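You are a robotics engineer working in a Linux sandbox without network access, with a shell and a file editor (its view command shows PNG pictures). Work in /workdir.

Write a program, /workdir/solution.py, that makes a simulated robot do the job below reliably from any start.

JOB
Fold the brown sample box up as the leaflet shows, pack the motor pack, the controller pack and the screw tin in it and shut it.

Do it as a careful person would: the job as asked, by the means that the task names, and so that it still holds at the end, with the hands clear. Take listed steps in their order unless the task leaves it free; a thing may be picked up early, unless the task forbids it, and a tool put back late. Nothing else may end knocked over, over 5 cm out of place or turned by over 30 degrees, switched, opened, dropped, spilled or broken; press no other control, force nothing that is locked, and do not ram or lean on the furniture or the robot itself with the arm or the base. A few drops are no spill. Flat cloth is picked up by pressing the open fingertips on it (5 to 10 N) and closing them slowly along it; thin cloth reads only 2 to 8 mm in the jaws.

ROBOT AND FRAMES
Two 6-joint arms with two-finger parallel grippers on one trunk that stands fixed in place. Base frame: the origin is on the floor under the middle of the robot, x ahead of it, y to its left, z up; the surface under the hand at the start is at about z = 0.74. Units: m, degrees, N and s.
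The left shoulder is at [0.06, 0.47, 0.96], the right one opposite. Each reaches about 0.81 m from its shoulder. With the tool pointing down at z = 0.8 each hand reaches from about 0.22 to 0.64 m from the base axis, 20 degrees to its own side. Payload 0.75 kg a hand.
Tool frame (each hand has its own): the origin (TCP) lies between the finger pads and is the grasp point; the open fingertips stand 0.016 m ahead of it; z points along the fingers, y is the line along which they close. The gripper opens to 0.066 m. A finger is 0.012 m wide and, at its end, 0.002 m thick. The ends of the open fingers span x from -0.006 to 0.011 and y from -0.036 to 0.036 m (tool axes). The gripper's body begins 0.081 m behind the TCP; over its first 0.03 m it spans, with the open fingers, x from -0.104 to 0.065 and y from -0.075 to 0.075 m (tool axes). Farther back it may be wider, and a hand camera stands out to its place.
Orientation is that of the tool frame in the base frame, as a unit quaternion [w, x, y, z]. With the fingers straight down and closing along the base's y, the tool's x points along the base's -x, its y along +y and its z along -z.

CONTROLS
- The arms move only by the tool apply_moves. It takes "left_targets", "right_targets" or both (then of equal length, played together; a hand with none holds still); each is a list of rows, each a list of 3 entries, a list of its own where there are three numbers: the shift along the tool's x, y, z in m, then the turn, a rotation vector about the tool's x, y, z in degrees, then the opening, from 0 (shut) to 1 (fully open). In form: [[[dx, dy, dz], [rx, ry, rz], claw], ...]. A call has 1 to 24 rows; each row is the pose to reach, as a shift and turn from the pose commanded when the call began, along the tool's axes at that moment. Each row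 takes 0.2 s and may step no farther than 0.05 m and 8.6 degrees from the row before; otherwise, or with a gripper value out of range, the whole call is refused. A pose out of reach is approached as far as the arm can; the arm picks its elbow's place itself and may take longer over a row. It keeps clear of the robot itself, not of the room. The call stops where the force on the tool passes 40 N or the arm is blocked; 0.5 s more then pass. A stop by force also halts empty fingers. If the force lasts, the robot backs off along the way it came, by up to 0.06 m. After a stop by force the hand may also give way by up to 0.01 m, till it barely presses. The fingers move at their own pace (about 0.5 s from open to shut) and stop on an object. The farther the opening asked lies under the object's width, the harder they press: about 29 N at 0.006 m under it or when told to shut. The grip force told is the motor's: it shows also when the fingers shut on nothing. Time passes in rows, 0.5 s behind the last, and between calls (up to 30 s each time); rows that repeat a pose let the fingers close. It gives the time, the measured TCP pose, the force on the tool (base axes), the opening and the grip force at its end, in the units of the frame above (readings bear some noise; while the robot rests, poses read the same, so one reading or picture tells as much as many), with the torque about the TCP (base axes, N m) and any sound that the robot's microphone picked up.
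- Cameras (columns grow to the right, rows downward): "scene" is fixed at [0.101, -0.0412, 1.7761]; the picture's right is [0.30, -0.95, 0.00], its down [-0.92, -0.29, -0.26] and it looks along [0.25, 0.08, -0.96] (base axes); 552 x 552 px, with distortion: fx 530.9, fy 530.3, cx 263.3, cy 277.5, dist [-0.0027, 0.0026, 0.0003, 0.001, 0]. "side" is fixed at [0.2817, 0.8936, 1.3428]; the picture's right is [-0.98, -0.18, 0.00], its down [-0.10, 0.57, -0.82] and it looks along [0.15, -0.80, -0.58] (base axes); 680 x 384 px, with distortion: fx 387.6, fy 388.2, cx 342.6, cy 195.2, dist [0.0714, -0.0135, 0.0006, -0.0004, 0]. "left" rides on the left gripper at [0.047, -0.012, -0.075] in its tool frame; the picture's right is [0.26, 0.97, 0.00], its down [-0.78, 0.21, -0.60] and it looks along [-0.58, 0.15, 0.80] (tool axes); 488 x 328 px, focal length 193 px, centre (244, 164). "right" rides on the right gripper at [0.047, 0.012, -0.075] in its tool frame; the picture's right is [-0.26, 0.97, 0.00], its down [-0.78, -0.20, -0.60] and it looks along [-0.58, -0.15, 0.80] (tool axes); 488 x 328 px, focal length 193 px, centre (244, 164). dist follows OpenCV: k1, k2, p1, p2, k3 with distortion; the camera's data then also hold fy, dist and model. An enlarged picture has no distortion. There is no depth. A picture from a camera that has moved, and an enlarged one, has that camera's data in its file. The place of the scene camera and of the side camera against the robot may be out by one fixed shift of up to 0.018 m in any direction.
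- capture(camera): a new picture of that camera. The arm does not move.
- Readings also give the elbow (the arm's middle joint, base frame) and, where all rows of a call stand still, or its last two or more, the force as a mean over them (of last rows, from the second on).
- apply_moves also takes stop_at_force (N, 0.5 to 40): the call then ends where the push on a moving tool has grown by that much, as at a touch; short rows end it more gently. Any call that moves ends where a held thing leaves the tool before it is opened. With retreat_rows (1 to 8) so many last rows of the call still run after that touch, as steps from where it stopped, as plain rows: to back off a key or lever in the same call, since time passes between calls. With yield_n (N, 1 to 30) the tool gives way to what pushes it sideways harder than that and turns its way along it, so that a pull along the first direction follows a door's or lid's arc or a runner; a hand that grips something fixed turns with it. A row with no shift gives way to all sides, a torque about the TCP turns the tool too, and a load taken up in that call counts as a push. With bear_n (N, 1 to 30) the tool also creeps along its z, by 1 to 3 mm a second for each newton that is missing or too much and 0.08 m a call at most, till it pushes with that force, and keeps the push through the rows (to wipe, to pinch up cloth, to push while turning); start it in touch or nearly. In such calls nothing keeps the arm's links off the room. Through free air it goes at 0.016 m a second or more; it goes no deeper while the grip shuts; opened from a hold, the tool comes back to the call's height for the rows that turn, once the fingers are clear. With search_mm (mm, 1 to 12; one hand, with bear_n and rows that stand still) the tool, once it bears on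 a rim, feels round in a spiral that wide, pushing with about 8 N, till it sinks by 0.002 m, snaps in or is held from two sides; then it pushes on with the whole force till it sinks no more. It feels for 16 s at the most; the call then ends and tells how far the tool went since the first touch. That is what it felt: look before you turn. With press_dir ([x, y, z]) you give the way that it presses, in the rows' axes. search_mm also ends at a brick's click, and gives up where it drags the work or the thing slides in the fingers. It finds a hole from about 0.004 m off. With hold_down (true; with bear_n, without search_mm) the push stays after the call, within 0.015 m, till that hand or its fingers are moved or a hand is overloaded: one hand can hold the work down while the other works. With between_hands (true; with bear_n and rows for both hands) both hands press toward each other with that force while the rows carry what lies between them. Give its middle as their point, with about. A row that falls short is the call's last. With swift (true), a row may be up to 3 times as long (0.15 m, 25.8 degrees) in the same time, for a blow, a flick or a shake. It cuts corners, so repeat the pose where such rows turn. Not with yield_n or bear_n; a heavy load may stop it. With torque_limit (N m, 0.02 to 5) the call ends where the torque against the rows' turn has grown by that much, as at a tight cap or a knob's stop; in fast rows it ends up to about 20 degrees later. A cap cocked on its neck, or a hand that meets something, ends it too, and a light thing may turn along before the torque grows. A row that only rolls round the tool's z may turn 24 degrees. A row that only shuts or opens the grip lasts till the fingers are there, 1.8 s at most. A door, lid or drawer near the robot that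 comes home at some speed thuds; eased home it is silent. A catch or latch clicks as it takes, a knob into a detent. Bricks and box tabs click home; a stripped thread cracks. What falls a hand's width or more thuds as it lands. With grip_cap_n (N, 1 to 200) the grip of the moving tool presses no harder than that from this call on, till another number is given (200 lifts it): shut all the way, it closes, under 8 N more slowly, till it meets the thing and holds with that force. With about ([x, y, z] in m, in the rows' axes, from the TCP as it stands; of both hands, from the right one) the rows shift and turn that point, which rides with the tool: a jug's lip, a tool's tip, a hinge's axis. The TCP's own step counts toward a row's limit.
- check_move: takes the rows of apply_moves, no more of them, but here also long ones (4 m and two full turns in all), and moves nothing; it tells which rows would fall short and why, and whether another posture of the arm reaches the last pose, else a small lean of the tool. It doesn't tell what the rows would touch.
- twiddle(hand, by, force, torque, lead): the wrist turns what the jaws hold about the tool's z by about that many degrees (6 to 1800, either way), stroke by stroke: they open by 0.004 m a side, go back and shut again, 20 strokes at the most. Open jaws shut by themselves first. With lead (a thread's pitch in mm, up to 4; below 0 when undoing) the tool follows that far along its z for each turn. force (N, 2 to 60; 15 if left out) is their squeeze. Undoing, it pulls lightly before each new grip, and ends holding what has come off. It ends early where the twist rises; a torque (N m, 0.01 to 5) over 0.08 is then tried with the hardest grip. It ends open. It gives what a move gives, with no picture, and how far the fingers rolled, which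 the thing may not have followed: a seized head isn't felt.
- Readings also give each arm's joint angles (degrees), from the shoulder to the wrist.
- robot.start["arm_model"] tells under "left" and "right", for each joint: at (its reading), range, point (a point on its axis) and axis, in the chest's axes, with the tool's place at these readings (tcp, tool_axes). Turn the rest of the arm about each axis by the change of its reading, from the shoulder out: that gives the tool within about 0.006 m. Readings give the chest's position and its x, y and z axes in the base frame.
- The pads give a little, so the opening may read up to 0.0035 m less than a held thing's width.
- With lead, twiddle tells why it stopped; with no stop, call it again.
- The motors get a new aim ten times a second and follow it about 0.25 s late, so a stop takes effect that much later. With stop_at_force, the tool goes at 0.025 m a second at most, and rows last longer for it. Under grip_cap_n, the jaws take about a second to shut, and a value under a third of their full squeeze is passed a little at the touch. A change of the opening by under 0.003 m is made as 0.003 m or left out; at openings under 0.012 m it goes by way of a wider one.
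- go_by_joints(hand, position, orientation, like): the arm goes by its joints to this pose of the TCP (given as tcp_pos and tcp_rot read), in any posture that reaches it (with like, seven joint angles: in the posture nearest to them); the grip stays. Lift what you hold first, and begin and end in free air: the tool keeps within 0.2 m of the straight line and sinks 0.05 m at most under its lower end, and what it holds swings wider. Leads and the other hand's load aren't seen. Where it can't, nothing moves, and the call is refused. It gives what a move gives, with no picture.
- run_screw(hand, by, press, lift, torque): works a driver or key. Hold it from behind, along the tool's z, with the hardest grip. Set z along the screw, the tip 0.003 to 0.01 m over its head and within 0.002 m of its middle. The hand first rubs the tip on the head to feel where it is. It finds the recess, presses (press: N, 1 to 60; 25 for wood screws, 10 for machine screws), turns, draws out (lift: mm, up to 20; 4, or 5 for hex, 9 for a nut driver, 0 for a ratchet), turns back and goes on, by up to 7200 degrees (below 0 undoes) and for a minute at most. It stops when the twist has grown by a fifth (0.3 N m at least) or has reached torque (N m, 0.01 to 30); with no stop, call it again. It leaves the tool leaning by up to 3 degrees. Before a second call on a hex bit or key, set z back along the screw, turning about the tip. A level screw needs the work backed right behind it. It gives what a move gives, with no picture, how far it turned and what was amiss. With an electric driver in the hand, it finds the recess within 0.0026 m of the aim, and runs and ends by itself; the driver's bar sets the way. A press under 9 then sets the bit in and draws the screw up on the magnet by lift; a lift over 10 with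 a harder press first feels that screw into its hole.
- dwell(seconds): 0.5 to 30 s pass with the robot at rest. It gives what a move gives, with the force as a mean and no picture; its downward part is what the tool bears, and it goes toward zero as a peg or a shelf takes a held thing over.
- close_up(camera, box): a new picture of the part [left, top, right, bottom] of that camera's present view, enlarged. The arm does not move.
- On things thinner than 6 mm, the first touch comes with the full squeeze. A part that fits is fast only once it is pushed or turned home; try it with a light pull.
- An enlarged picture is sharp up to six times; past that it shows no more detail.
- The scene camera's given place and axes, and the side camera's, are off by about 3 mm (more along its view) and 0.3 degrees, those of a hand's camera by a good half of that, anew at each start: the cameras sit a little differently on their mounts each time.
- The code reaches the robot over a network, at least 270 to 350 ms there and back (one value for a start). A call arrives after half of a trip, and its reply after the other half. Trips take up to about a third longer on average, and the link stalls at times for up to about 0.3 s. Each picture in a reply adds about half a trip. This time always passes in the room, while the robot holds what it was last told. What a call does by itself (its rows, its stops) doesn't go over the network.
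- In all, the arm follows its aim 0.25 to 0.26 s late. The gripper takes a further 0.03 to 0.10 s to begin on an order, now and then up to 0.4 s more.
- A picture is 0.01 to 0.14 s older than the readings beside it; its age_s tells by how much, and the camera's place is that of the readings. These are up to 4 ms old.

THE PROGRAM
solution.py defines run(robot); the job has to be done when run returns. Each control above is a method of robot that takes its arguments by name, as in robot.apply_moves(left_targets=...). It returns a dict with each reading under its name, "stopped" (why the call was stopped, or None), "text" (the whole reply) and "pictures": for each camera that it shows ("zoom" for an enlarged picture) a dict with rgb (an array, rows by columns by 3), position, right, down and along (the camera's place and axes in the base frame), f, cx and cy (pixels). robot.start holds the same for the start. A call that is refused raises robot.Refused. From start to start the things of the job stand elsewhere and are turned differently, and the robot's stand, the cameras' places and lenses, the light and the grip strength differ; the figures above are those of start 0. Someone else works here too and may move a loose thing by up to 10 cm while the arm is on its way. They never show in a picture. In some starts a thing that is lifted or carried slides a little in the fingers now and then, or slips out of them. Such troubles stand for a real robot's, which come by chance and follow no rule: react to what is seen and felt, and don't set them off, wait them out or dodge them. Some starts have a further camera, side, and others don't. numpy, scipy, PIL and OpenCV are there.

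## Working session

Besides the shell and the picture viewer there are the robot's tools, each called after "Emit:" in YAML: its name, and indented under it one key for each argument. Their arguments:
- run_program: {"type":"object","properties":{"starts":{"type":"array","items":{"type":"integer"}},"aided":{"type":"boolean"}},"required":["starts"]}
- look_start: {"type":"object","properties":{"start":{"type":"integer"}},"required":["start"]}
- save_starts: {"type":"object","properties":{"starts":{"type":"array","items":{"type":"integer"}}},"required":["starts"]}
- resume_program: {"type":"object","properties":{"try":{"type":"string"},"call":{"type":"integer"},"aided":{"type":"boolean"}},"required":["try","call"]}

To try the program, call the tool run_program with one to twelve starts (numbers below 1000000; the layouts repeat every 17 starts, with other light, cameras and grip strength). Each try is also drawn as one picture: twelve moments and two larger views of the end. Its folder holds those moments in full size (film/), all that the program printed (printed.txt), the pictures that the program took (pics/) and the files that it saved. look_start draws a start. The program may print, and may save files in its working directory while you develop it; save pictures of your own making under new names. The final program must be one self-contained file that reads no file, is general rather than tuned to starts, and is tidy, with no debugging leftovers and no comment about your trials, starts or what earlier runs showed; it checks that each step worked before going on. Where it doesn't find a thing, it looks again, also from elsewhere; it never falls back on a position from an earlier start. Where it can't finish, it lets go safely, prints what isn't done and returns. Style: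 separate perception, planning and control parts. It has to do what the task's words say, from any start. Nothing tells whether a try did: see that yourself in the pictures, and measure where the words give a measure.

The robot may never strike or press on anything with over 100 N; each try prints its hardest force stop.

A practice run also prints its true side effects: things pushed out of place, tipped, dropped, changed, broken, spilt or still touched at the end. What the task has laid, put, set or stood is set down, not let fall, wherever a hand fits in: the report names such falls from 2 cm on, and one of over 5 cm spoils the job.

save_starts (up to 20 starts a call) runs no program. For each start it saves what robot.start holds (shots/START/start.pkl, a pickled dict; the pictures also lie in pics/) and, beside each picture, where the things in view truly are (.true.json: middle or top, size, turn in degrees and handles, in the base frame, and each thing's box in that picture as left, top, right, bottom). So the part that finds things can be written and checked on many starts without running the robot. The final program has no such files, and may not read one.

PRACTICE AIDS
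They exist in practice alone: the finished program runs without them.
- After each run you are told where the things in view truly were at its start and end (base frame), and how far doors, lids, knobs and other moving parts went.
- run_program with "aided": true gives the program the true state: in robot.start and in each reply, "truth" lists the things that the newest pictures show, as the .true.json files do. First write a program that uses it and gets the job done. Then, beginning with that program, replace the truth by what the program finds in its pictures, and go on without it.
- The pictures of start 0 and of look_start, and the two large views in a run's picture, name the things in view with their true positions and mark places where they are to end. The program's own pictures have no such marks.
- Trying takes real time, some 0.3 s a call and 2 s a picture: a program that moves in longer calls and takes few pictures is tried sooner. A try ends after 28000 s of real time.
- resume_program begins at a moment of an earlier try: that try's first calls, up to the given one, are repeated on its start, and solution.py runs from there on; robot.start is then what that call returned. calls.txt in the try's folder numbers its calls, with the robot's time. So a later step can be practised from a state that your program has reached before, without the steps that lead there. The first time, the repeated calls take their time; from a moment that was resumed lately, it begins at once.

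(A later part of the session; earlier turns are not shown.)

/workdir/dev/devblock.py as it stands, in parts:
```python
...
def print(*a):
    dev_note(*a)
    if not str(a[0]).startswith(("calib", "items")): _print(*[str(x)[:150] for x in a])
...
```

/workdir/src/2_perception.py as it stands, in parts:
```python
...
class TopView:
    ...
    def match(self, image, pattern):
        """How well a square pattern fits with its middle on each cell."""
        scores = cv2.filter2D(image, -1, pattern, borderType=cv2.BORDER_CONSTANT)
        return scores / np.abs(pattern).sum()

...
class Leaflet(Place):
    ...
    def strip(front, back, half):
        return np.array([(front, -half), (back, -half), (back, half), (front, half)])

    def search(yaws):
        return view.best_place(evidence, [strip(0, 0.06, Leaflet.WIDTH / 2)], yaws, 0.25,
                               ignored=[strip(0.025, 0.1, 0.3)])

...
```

```bash
cd /workdir; cat > dev/fw.py <<'EOF'
import sys,glob,re
run=sys.argv[1]; att=int(sys.argv[3]) if len(sys.argv)>3 else 1
for s in sys.argv[2].split(','):
    print('==',s); a=1; on=False
    for l in open(glob.glob(f'/workdir/runs/{run}*_start{s}/log.txt')[0]):
        if ' STAGE ' in l: on='front wall' in l
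        if not on: continue
        if 'attempt' in l: a+=1
        if a==att and (re.search(r'roll_front_wall/(lift|over|down|round|pinch|shut)|seat_tabs/press|click|STOP',l) or (att>1 and 'LOOK' in l and 'wall' in l)):
            l=re.sub(r'hand \[[^\]]*\]','',l.rstrip()); print(re.sub(r'\s+',' ',l).replace('[ ','[').replace('roll_front_wall/','')[:150])
EOF
python3 dev/fw.py 062 1,3,6,11,0,7,2,4,5,8,9,10 | grep -v "lift" | awk '{ if ($2=="over" && prev=="over") next; print; }' | grep -E "==|down|round|pinch|shut|press" | cut -d' ' -f2- | paste -sd'|' | sed 's/|\([0-9]\+\)|/\n== \1\n/g; s/|/\n/g'
```

```text
1
down r lag [6 5 11] F [2 2 4] op 36.4/1 FW=86 WT=89 IW=33
round r lag [3 1 3] F [-2 -2 5] op 32.6/2 FW=88 WT=97 IW=39
round r lag [3 -2 1] F [-4 -4 6] op 25.3/4 IW=50
pinch r lag [6 3 9] F [-4 -4 7] op 14.5/23 WT=76 IW=94
shut r lag [6 3 9] F [-3 -4 6] op 14.3/23
seat_tabs/press l lag [0 0 -1] F [1 0 26] op 0.0/19
== 3
down r lag [5 4 9] F [2 1 2] op 37.3/0 FW=86 WT=87 IW=40
round r lag [4 1 2] F [-2 0 6] op 32.7/2 FW=88 WT=96 IW=44
round r lag [4 -2 -1] F [1 1 -1] op 25.3/3 IW=55 STOP stopped in row 1 (right hand): the held thing left the tool; the commanded pose is now the m
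round l lag [2 3 -2] F [4 -5 4] op 2.1/21 
 r lag [3 -3 0] F [6 4 -1] op 25.3/3
pinch r lag [1 4 6] F [-2 -2 8] op 20.0/19 WT=88 IW=75
shut r lag [1 4 6] F [-4 -5 8] op 19.8/19
seat_tabs/press l lag [0 2 -2] F [0 0 28] op 0.0/15
== 6
down r lag [5 3 8] F [2 4 3] op 35.2/2 FW=88 WT=92 IW=39
round r lag [5 -1 4] F [-2 -1 7] op 33.0/2 WT=97 IW=36
round r lag [4 -5 2] F [-4 -4 5] op 22.2/6 IW=52
pinch r lag [5 2 8] F [-3 -3 10] op 17.6/24 WT=86 IW=78
shut r lag [5 2 8] F [-4 -6 9] op 17.6/24
seat_tabs/press l lag [-3 2 -4] F [-1 3 25] op 0.0/19 WT=83
== 11
down r lag [6 3 13] F [4 4 3] op 37.3/1 FW=85 WT=84 IW=40 NS=90
round r lag [4 -1 5] F [-1 -1 6] op 32.0/1 FW=87 WT=89 IW=48
round r lag [4 -4 2] F [-3 -3 4] op 22.7/4 WT=93 IW=58
pinch r lag [5 1 10] F [-4 -5 10] op 13.8/26 FW=89 WT=75 IW=95 FS=88
shut r lag [5 1 10] F [-3 -4 10] op 13.5/26
seat_tabs/press l lag [0 1 -3] F [0 -1 25] op 0.0/20
== 0
down r lag [6 3 12] F [4 3 3] op 35.5/1 FW=85 WT=77 IW=50
round r lag [4 0 4] F [-2 -2 5] op 32.9/2 FW=87 WT=87
round r lag [3 -2 2] F [-2 -2 6] op 24.8/3 WT=93 IW=55
pinch r lag [5 1 10] F [-4 -5 8] op 12.9/28 FW=89 WT=74 IW=98
shut r lag [5 1 10] F [-4 -6 7] op 12.6/27
seat_tabs/press l lag [0 0 0] F [1 -1 26] op 0.0/23 WT=74
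seat_tabs/shut r lag [6 2 8] F [0 0 4] op 9.2/8 WT=87 IW=93 heard: click, click
== 7
down r lag [7 5 11] F [4 3 4] op 34.4/0 FW=85 WT=83 IW=46
round r lag [0 1 2] F [-2 -1 5] op 32.6/2 FW=88 WT=90 IW=50
round r lag [0 -3 -1] F [0 -1 1] op 23.7/4 WT=95 IW=58 STOP stopped in row 1 (right hand): the held thing left the tool; the commanded pose is now
round l lag [-2 3 -3] F [3 -4 6] op 1.9/30 
 r lag [-2 0 -2] F [-4 -2 4] op 23.3/2
pinch r lag [1 5 6] F [-2 -1 11] op 8.1/30 FW=90 WT=72 IW=108
shut r lag [1 5 6] F [0 -1 8] op 8.1/30
seat_tabs/press l lag [0 1 2] F [0 2 26] op 0.0/26 WT=74 IW=106
seat_tabs/shut r lag [2 4 4] F [0 -1 2] op 8.9/9 WT=89 IW=92 heard: click, click
== 2
down r lag [6 5 13] F [3 4 4] op 35.9/1 FW=85 WT=84 IW=36
round r lag [6 0 6] F [-1 -1 6] op 32.8/2 FW=87 WT=88 IW=47
round r lag [4 -4 2] F [0 1 0] op 22.6/5 WT=93 IW=57 STOP stopped in row 1 (right hand): the held thing left the tool; the commanded pose is now t
round l lag [0 1 0] F [4 -5 7] op 2.0/23 
 r lag [2 -1 -1] F [0 -2 6] op 23.0/4 WT=96
pinch r lag [2 3 6] F [-1 -1 10] op 8.2/31 FW=90 WT=74 IW=106
shut r lag [2 3 6] F [-3 -2 8] op 8.2/31
seat_tabs/press l lag [0 -2 2] F [1 0 24] op 0.0/24
seat_tabs/shut r lag [3 3 4] F [0 0 3] op 9.0/9 WT=87 IW=94 heard: click, click
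== 4
down r lag [4 6 8] F [5 5 2] op 35.0/2 FW=88 WT=97 IW=35
round r lag [2 1 0] F [-2 0 5] op 32.7/1 IW=44
round r lag [2 -3 -3] F [-4 -5 4] op 25.1/4 IW=56
pinch r lag [5 2 7] F [-5 -7 9] op 13.3/24 WT=73 IW=100
shut r lag [5 2 7] F [-4 -7 8] op 12.3/22 IW=103
seat_tabs/press l lag [-1 2 -2] F [1 -2 24] op 0.0/20 WT=75 IW=106
seat_tabs/shut r lag [6 2 4] F [0 -2 4] op 8.9/8 WT=86 IW=94 heard: click, click
== 5
down r lag [5 6 11] F [3 3 4] op 35.3/1 FW=83 WT=82 IW=39
round r lag [4 -1 5] F [-2 -2 6] op 32.2/4 FW=85 WT=76 IW=56
round r lag [4 -4 1] F [1 0 0] op 25.0/3 FW=88 IW=72 STOP stopped in row 1 (right hand): the held thing left the tool; the commanded pose is now t
round l lag [-1 1 -3] F [2 -4 9] op 2.0/27 
 r lag [4 -4 0] F [2 -2 6] op 24.8/2
pinch r lag [4 1 5] F [-1 -2 6] op 8.3/27 FW=90 WT=71 IW=109
shut r lag [4 1 5] F [-4 -2 7] op 8.3/27
seat_tabs/press l lag [1 1 -1] F [3 -7 24] op 0.0/21
seat_tabs/shut r lag [4 1 4] F [0 -1 5] op 9.0/9 WT=82 IW=99 heard: click, click
== 8
down r lag [4 4 10] F [2 4 4] op 36.0/1 FW=87 WT=90 IW=38
round r lag [1 0 2] F [-2 -2 5] op 32.6/2 WT=97 IW=42
round r lag [1 -4 1] F [-5 -4 4] op 25.0/4 FW=88 IW=52
pinch r lag [5 2 9] F [-3 -4 10] op 14.1/29 WT=75 IW=95
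shut r lag [5 2 9] F [-3 -5 9] op 13.8/28 IW=97
seat_tabs/press l lag [-1 0 1] F [0 1 27] op 0.0/24 WT=75 IW=106
seat_tabs/shut r lag [5 2 7] F [-1 -3 4] op 9.0/9 WT=88 IW=92 heard: click, click
== 9
down r lag [6 5 13] F [4 3 5] op 36.6/1 FW=85 WT=83 IW=42 NS=91
round r lag [3 1 4] F [-2 -1 5] op 32.2/1 FW=88 WT=93 IW=46
round r lag [3 -3 1] F [-1 1 1] op 24.2/4 WT=97 IW=54 STOP stopped in row 1 (right hand): the held thing left the tool; the commanded pose is now 
round l lag [1 1 0] F [4 -4 8] op 1.9/27 
 r lag [3 -2 1] F [-2 -3 6] op 23.9/4
pinch r lag [3 1 6] F [-3 -3 12] op 8.4/32 FW=90 WT=72 IW=108
shut r lag [3 1 6] F [-5 -3 9] op 8.4/32
seat_tabs/press l lag [-2 2 -3] F [0 -3 23] op 0.0/25 WT=74 IW=106
seat_tabs/shut r lag [4 2 4] F [-1 -2 4] op 9.0/6 WT=90 IW=91 heard: click, click
== 10
down r lag [1 7 10] F [5 5 3] op 37.2/0 FW=88 WT=97 IW=23
round r lag [3 2 6] F [1 1 4] op 32.3/2 IW=33
round r lag [5 -3 3] F [-2 -2 -1] op 23.0/6 IW=51 STOP stopped in row 1 (right hand): the held thing left the tool; the commanded pose is now the 
round l lag [-1 1 1] F [2 -6 7] op 2.0/27 
 r lag [3 -2 -1] F [2 -2 8] op 20.0/15 IW=63
pinch r lag [2 2 6] F [-6 -7 8] op 8.5/24 FW=90 WT=72 IW=108
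shut r lag [2 2 6] F [-6 -6 8] op 8.5/24
seat_tabs/press l lag [-3 8 -6] F [-2 5 18] op 0.0/21 WT=74 IW=106
seat_tabs/shut r lag [3 2 4] F [1 0 7] op 9.0/9 WT=86 IW=94 heard: click, click
```

```bash
cd /workdir; python3 dev/fw.py 062 1,3,6 2
```

```text
== 1
241 front wall, attempt 1: the tabs have not clicked into their slots
247 LOOK [0.392 -0.059 0.863] vs true [0.4 -0.6] -0.1 tilt 0 181/265 [('front wall', 91, 88.9), ('inner wall', 15, 95.4)]
264 lift r lag [1 0 -1] F [-1 -1 -2] op 0.0/20
265 lift r lag [1 0 -1] F [-4 -2 1] op 60.0/0
266 over r lag [5 -1 0] F [8 1 -2] op 45.7/1 FW=49 FS=92 FFE=88 NS=91
267 down r lag [3 1 1] F [3 1 0] op 36.6/0 FW=30 WT=61 IW=66 FS=90 FFE=86
268 round r lag [22 -22 0] F [3 -7 4] op 32.6/2 FW=49 WT=48 IW=50 FS=59 FFE=88
269 round r lag [23 -21 2] F [3 -8 5] op 25.0/2 FW=58 FFE=97
== 3
254 front wall, attempt 1: the tabs have not clicked into their slots
260 LOOK [0.388 -0.031 2.063] vs true [1.6 -5.6] -0.9 tilt 0 230/240 [('front wall', 56, 50.1), ('inner wall', 77, 45.2)]
273 lift r lag [-2 0 -2] F [-4 -2 4] op 66.0/1 FW=53 FS=73 FFE=83
274 over r lag [3 6 11] F [6 3 4] op 40.0/3 FW=89 FS=92 FFE=141 NFE=90
275 down r lag [2 15 23] F [-2 -2 2] op 36.8/1 FW=85 WT=56 FS=89 FFE=134 STOP stopped in row 3 (right hand): the held thing left the tool; the command
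276 down l lag [0 -1 2] F [1 -3 15] op 2.3/21 | r lag [3 15 20] F [2 6 16] op 38.4/4 IW=49 FS=92 FFE=136
== 6
257 front wall, attempt 1: the tabs have not clicked into their slots
263 LOOK [0.39 -0.057 -0.494] vs true [-2.5 -1.3] -0.5 tilt 0 237/259 [('front wall', 57, 50.0), ('inner wall', 77, 47.4)]
276 lift r lag [-1 0 0] F [-2 -1 2] op 66.0/0
277 over r lag [5 3 8] F [0 0 2] op 41.6/4 FW=78 WT=60 IW=51 FS=92 FFE=122 NFE=89 STOP stopped in row 16 (right hand): the held thing left the tool; t
278 over l lag [0 0 0] F [2 -2 14] op 2.0/24 | r lag [5 2 8] F [1 2 9] op 41.4/2
279 down r lag [4 11 18] F [-2 -1 3] op 34.8/1 FW=76 WT=58 IW=55 FFE=119 STOP stopped in row 3 (right hand): the held thing left the tool; the command
280 down l lag [0 0 0] F [0 3 17] op 2.0/24 | r lag [5 11 17] F [5 4 18] op 36.0/4
```

```bash
cd /workdir; cat > dev/lid.py <<'EOF'
import sys,glob,re
run=sys.argv[1]; att=int(sys.argv[3]) if len(sys.argv)>3 else 1
for s in sys.argv[2].split(','):
    print('==',s); a=1; on=False; last=''
    for l in open(glob.glob(f'/workdir/runs/{run}*_start{s}/log.txt')[0]):
        if ' STAGE ' in l: on='STAGE lid' in l
        if not on: continue
        if 'attempt' in l:
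            if a==att: print(l.strip()[:90])
            a+=1
        if a!=att: continue
        l=re.sub(r'\s+',' ',re.sub(r'hand \[[^\]]*\]','',l.rstrip())).replace('[ ','[')
        if re.match(r'\d+ shut/',l): last=re.sub(r' (op [\d.]+/\d+)| (BW|lid|flap|nw_)=\d+|lag |shut/','',l)
        elif ' TRUE ' in l:
            print(last[:100],'=>',*[round(float(v)) for v in re.findall(r"', (-?[\d.]+),",l)],'t'+l.split('tilt ')[1]); last=''
        elif 'LOOK' in l and "('" in l: print(l.split(' vs true')[1].replace('back wall','BW'))
EOF
python3 dev/lid.py 062 0,2,4,8,10
```

```text
== 0
 => 17 15 40 t0
 [1.7 1.5] -0.2 tilt 0 133/135 [('BW', 31, 17.2), ('lid', -3, 14.9)]
410 up l [4 4 1] F [-3 4 2] => 60 28 40 95 t0
412 wall l [3 1 2] F [-2 3 2] | r [0 2 0] F [0 -3 1] => 90 28 40 95 t0
414 wings l [6 2 4] F [-2 6 3] | r [1 3 -1] F [-1 -4 1] => 91 62 40 95 t0
416 slack l [5 2 4] F [-1 2 3] | r [1 3 -1] F [-1 -1 2] => 91 63 40 95 t0
418 None r [0 0 -2] F [-2 -2 1] => 91 63 40 95 t0
 [1.4 1.3] -0.3 tilt 0 91/95 [('lid', 65, 63.3)]
421 meet l [2 3 1] F [2 -2 -1] | r [1 -1 -1] F [-3 -4 3] => 86 72 69 95 t0
423 bend l [4 3 1] F [-4 8 1] | r [1 2 2] F [-2 -6 3] => 85 73 95 95 t0
425 enter l [4 3 2] F [-2 6 2] | r [1 4 2] F [1 -3 2] FBE=90 NBE=90 => 86 78 97 95 t0
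427 lower l [4 2 2] F [-2 4 6] | r [-1 3 0] F [3 2 -3] => 86 82 92 95 t0
429 None r [-1 2 0] F [-3 -3 1] => 86 82 92 95 t0
431 home l [2 3 1] F [-3 3 2] | r [-4 0 -4] F [1 1 4] => 88 93 86 95 t0
433 leave l [4 3 3] F [3 -4 -3] => 88 94 86 94 t0
434 None r [-1 1 -1] F [0 -1 -2] => 88 94 86 94 t0
 [1. 2.9] -0.3 tilt 0 116/141 [('lid', 90, 93.7), ('flap', 90, 85.9)]
 [0.8 2.2] -0.1 tilt 0 47/55 [('BW', 87, 87.5)]
== 2
 => 16 11 37 t0
 [3.3 -0.4] -0.4 tilt 0 177/179 [('BW', 16, 16.3), ('lid', 11, 11.1)]
411 up l [3 3 0] F [-4 4 2] => 64 22 37 85 t0
413 wall l [2 1 1] F [-3 6 3] | r [1 1 0] F [-3 -5 2] => 91 28 37 85 t0
415 wings l [4 2 3] F [-2 6 3] | r [1 2 0] F [-2 -4 1] => 91 64 37 85 t0
417 slack l [4 2 3] F [-1 2 3] | r [2 2 -1] F [-1 -1 1] => 91 65 37 85 t0
419 None r [0 1 0] F [-3 -2 2] => 91 66 37 88 t0
 [3.1 0.5] 0.4 tilt 0 84/93 [('lid', 66, 65.5)]
422 meet l [2 1 1] F [-1 3 2] | r [1 -1 -2] F [-4 -4 4] => 88 71 65 88 t0
424 bend l [3 3 0] F [-4 9 3] | r [4 0 2] F [-3 -8 4] NBE=90 => 86 78 85 88 t0
426 enter l [4 2 4] F [-4 9 5] | r [5 -1 3] F [0 -5 3] FBE=90 => 88 75 91 88 t0
428 lower l [0 2 -2] F [-2 4 3] | r [0 2 0] F [2 2 -3] => 90 84 48 88 t0
430 None r [0 0 0] F [-4 -2 -1] => 90 84 47 88 t0
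432 home l [0 2 1] F [-3 5 3] | r [-1 2 2] F [-1 0 9] => 89 89 15 88 t0
434 leave l [1 1 2] F [4 -4 -2] => 89 89 12 88 t0
436 None r [1 0 0] F [0 1 -2] => 85 74 29 88 t0
 [4.4 2. ] 0.4 tilt 0 60/178 [('lid', 90, 73.5), ('flap', 90, 29.3)]
442 lid, attempt 1: the box is not to be seen as it should be
== 4
 => 16 14 30 t0
 [6.9 4.9] 0.4 tilt 0 216/223 [('BW', 22, 16.1), ('lid', 7, 13.9)]
451 up l [2 4 -2] F [-2 4 2] => 61 28 30 95 t0
453 wall l [1 2 1] F [-2 4 2] | r [3 3 1] F [-1 -4 0] => 90 28 30 95 t0
455 wings l [22 15 10] F [-3 17 12] | r [11 -3 -1] F [-1 -10 4] FBE=106 NBE=105 => 91 40 30 95 t0
457 slack l [22 15 10] F [-1 12 13] | r [11 -3 -1] F [1 -6 0] FBE=111 fw_=84 NBE=112 => 91 40 30 95 t0
459 None r [3 1 0] F [-1 -1 1] FBE=101 NBE=101 => 91 39 30 95 t0
 [6.8 3.5] -0.2 tilt 0 95/113 [('lid', 37, 39.2)]
461 lid, attempt 1: the lid has not come over
== 8
 => 17 11 36 t0
 [1.9 -0.7] 0.2 tilt 0 233/235 [('BW', 13, 16.9), ('lid', 14, 11.1)]
462 up l [1 2 0] F [-2 4 2] => 66 21 36 94 t0
464 wall l [0 1 -1] F [-4 5 3] | r [4 2 -1] F [2 -3 0] => 91 31 36 94 t0
466 wings l [1 0 1] F [-3 6 3] | r [4 2 -1] F [2 -2 0] => 91 67 36 94 t0
468 slack l [1 0 1] F [-2 3 4] | r [3 2 -1] F [0 -1 0] => 91 68 36 94 t0
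470 None r [0 0 -1] F [-3 -2 1] => 91 68 36 94 t0
 [0.9 1.3] 1.0 tilt 0 51/55 [('lid', 68, 68.1)]
473 meet l [-1 -1 0] F [2 -1 -2] | r [2 -3 -2] F [-3 -5 2] => 86 76 62 94 t0
474 bend l [-1 0 0] F [-5 10 4] | r [5 -4 1] F [-3 -9 3] FBE=90 NBE=89 => 86 78 86 94 t0
475 enter l [0 -1 3] F [-6 9 5] | r [6 -3 1] F [2 -5 3] => 88 76 94 94 t0
477 lower l [1 -3 8] F [-4 7 10] | r [1 0 0] F [3 2 -3] => 90 74 96 94 t0
479 None r [0 0 -1] F [-4 -3 1] => 90 73 95 94 t0
481 home l [1 -1 12] F [-8 15 18] | r [2 14 31] F [-7 -6 31] WT=95 IW=85 => 87 77 91 94 t0
483 leave l [0 0 1] F [3 -4 -2] => 86 79 89 94 t0
485 None r [0 1 0] F [-1 -1 -3] => 86 78 89 94 t0
 [1.3 0.3] 0.5 tilt 0 99/130 [('lid', 79, 78.5), ('flap', 90, 89.4)]
 [1.1 -0. ] 0.8 tilt 0 57/59 [('BW', 88, 85.9)]
491 lid, attempt 1: the lid is not down with its flap inside
== 10
 => 19 11 31 t0
 [9.6 0.9] -0.6 tilt 0 138/144 [('BW', 24, 18.7), ('lid', 4, 11.2)]
430 up l [3 3 0] F [-3 4 1] FBE=88 => 63 22 31 87 t0
432 wall l [0 -1 2] F [-3 4 3] | r [3 1 -1] F [-2 -4 1] FBE=90 => 90 26 31 87 t0
434 wings l [4 1 3] F [-2 5 3] | r [3 1 -1] F [-2 -4 0] => 91 62 31 87 t0
436 slack l [4 1 2] F [-1 3 3] | r [4 1 -1] F [0 -1 0] => 90 63 31 87 t0
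438 None r [-1 0 -1] F [-4 -2 1] => 90 63 31 88 t0
 [9.5 0.2] -0.2 tilt 0 149/155 [('lid', 65, 63.2)]
441 meet l [1 2 -1] F [-3 3 2] | r [2 -3 -2] F [-3 -5 2] => 86 76 57 88 t0
443 bend l [2 3 -1] F [-3 7 0] | r [4 0 3] F [-3 -7 3] NBE=90 => 86 78 83 88 t0
445 enter l [6 5 1] F [-6 10 5] | r [8 5 18] F [-6 -11 17] => 86 78 82 88 t0
447 lower l [0 1 -3] F [-2 3 3] | r [1 1 -1] F [3 2 -3] => 90 82 44 88 t0
449 None r [-1 0 0] F [-3 -3 0] => 90 82 44 88 t0
451 home l [0 2 -1] F [-4 5 3] | r [0 2 3] F [-1 0 9] => 88 90 5 88 t0
453 leave l [3 1 2] F [4 -3 -2] => 88 90 2 88 t0
455 None r [0 0 0] F [-1 0 -2] => 86 75 18 88 t0
 [10.8 3. ] -0.5 tilt 0 125/192 [('lid', 76, 74.3), ('flap', 25, 17.9)]
 [10.9 3. ] -0.1 tilt 0 35/47 [('BW', 89, 85.5)]
461 lid, attempt 1: the lid is not down with its flap inside
```

```bash
cd /workdir; for s in 0 2 4 5 7 8 9 10; do echo "== $s"; awk '/STAGE/{st=$3" "$4} /LOOK.*(wing|flap)/ && st !~ /lid/ {print}' runs/062_start$s/log.txt | sed 's/.*\] \[(/(/; s/np.float64//g' | tr -d "'()[]" | awk '{printf "%s %s/%s  ", substr($1,1,1), $(NF-1), $NF}'; echo; grep -o "[fn]w_=[0-9]*\|STAGE [a-z]* [a-z]*\|flap=[0-9]*" runs/062_start$s/log.txt | sed -n '/STAGE flap/,$p' | head -24 | tr '\n' ' '; echo; done; python3 dev/lid.py 062 5,9 | grep -v "None\|slack"
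```

```text
== 0
n 26,/28.0  n 85,/83.5  n 94,/94.8  f 28,/27.8  f 86,/84.2  f 95,/95.9  f 23,/23.6  f 47,/48.1  
STAGE flap clock flap=35 flap=51 flap=24 flap=95 flap=48 STAGE packing clock STAGE lid clock flap=24 flap=40 flap=68 flap=95 flap=97 flap=92 flap=86 flap=86 fw_=95 nw_=94 
== 2
n 27,/28.5  n 87,/85.4  f 34,/30.0  f 84,/82.4  f 94,/93.3  f 21,/23.7  f 41,/44.0  
STAGE flap clock flap=35 flap=52 flap=24 flap=89 flap=44 STAGE packing clock STAGE lid clock flap=40 flap=27 flap=30 flap=37 nw_=88 flap=65 flap=85 flap=90 flap=49 flap=16 flap=12 flap=29 flap=31 nw_=86 nw_=88 flap=38 
== 4
n 26,/27.9  n 85,/83.0  n 94,/94.7  f 10,/12.5  f 44,/37.5  f 88,/86.4  f 20,/21.4  f 35,/35.6  
STAGE flap clock flap=34 flap=48 flap=21 flap=72 flap=36 STAGE packing clock STAGE lid clock flap=28 flap=26 flap=30 fw_=84 fw_=81 flap=27 flap=27 fw_=80 nw_=94 
== 5
n 27,/27.4  n 88,/86.1  f 30,/29.3  f 89,/86.7  f 16,/21.9  f 34,/37.5  
STAGE flap clock flap=35 flap=48 flap=22 flap=76 flap=38 STAGE packing clock STAGE lid clock flap=34 flap=30 flap=27 flap=31 nw_=84 fw_=85 flap=28 nw_=83 fw_=83 flap=29 fw_=82 flap=23 flap=29 flap=29 fw_=81 nw_=81 
== 7
n 28,/28.9  n 88,/86.8  f 32,/27.5  f 86,/82.8  f 94,/94.9  f 20,/22.2  f 42,/46.0  
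STAGE flap clock flap=33 flap=49 flap=22 flap=92 flap=46 STAGE packing clock STAGE lid clock flap=42 flap=29 flap=33 flap=39 flap=68 flap=97 flap=101 flap=92 flap=86 flap=86 fw_=94 nw_=88 
== 8
n 27,/28.8  n 85,/81.9  n 94,/93.8  f 26,/28.3  f 83,/82.9  f 94,/95.1  f 18,/21.2  f 40,/43.4  
STAGE flap clock flap=33 flap=49 flap=21 flap=84 flap=43 STAGE packing clock STAGE lid clock flap=40 flap=26 flap=28 flap=36 flap=62 flap=86 flap=94 flap=96 flap=91 flap=89 flap=91 flap=90 flap=96 flap=100 flap=92 flap=86 
== 9
n 30,/29.7  n 91,/88.4  f 24,/20.7  f 86,/82.7  f 98,/95.3  f 20,/23.0  f 43,/43.5  
STAGE flap clock flap=34 flap=50 flap=23 flap=83 flap=44 STAGE packing clock STAGE lid clock flap=28 flap=32 flap=37 flap=64 flap=88 flap=91 flap=48 flap=13 flap=2 flap=19 flap=22 flap=29 flap=31 flap=30 flap=30 fw_=95 
== 10
n 27,/29.9  n 88,/86.6  f 29,/28.0  f 85,/86.3  f 98,/96.0  f 21,/21.5  f 35,/37.7  
STAGE flap clock flap=34 flap=48 flap=22 flap=76 flap=38 STAGE packing clock STAGE lid clock flap=34 flap=28 flap=31 flap=57 flap=85 flap=82 flap=44 flap=8 flap=2 flap=18 flap=20 flap=24 flap=4 flap=17 flap=23 flap=2 
== 5
 => 17 8 31 t0
 [5.4 -0.1] -0.5 tilt 0 190/193 [('BW', 14, 16.8), ('lid', 13, 7.7)]
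423 up l [3 3 -1] F [-2 4 3] => 68 17 31 86 t0
425 wall l [4 1 1] F [-3 6 3] | r [0 1 0] F [-3 -4 2] => 91 27 31 86 t0
427 wings l [20 13 7] F [-5 20 13] | r [11 -10 -2] F [-1 -12 3] FBE=109 NBE=109 => 91 40 31 85 t0
 [14.6 6.2] 4.9 tilt 0 29/53 [('lid', 39, 38.9)]
436 lid, attempt 1: the lid has not come over
== 9
 => 16 10 37 t0
 [1.3 1.5] 0.3 tilt 0 175/177 [('BW', 15, 16.3), ('lid', 11, 9.7)]
412 up l [2 3 0] F [-2 4 2] => 65 21 37 88 t0
414 wall l [2 1 1] F [-2 5 4] | r [1 3 -1] F [-1 -3 1] => 91 26 37 88 t0
416 wings l [4 1 2] F [-3 6 2] | r [0 2 -1] F [-2 -3 0] => 91 63 37 88 t0
 [1.3 1.3] 0.4 tilt 0 92/97 [('lid', 65, 64.0)]
423 meet l [1 2 -1] F [-2 3 2] | r [1 -1 -1] F [-2 -4 3] => 87 72 64 88 t0
425 bend l [1 2 -1] F [-3 8 1] | r [1 1 2] F [-3 -7 4] FBE=91 NBE=90 => 86 77 88 88 t0
427 enter l [3 2 1] F [-4 9 4] | r [3 1 3] F [2 -4 2] => 88 76 91 88 t0
429 lower l [-1 1 -3] F [-1 3 5] | r [-1 2 0] F [4 2 -3] => 87 86 48 88 t0
433 home l [-1 0 -1] F [-2 4 1] | r [-2 3 3] F [-2 1 9] => 89 90 7 88 t0
435 leave l [2 1 1] F [3 -4 -2] => 89 90 2 88 t0
 [0.2 4. ] 0.7 tilt 0 70/190 [('lid', 90, 73.5), ('flap', 90, 19.1)]
443 lid, attempt 1: the box is not to be seen as it should be
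```

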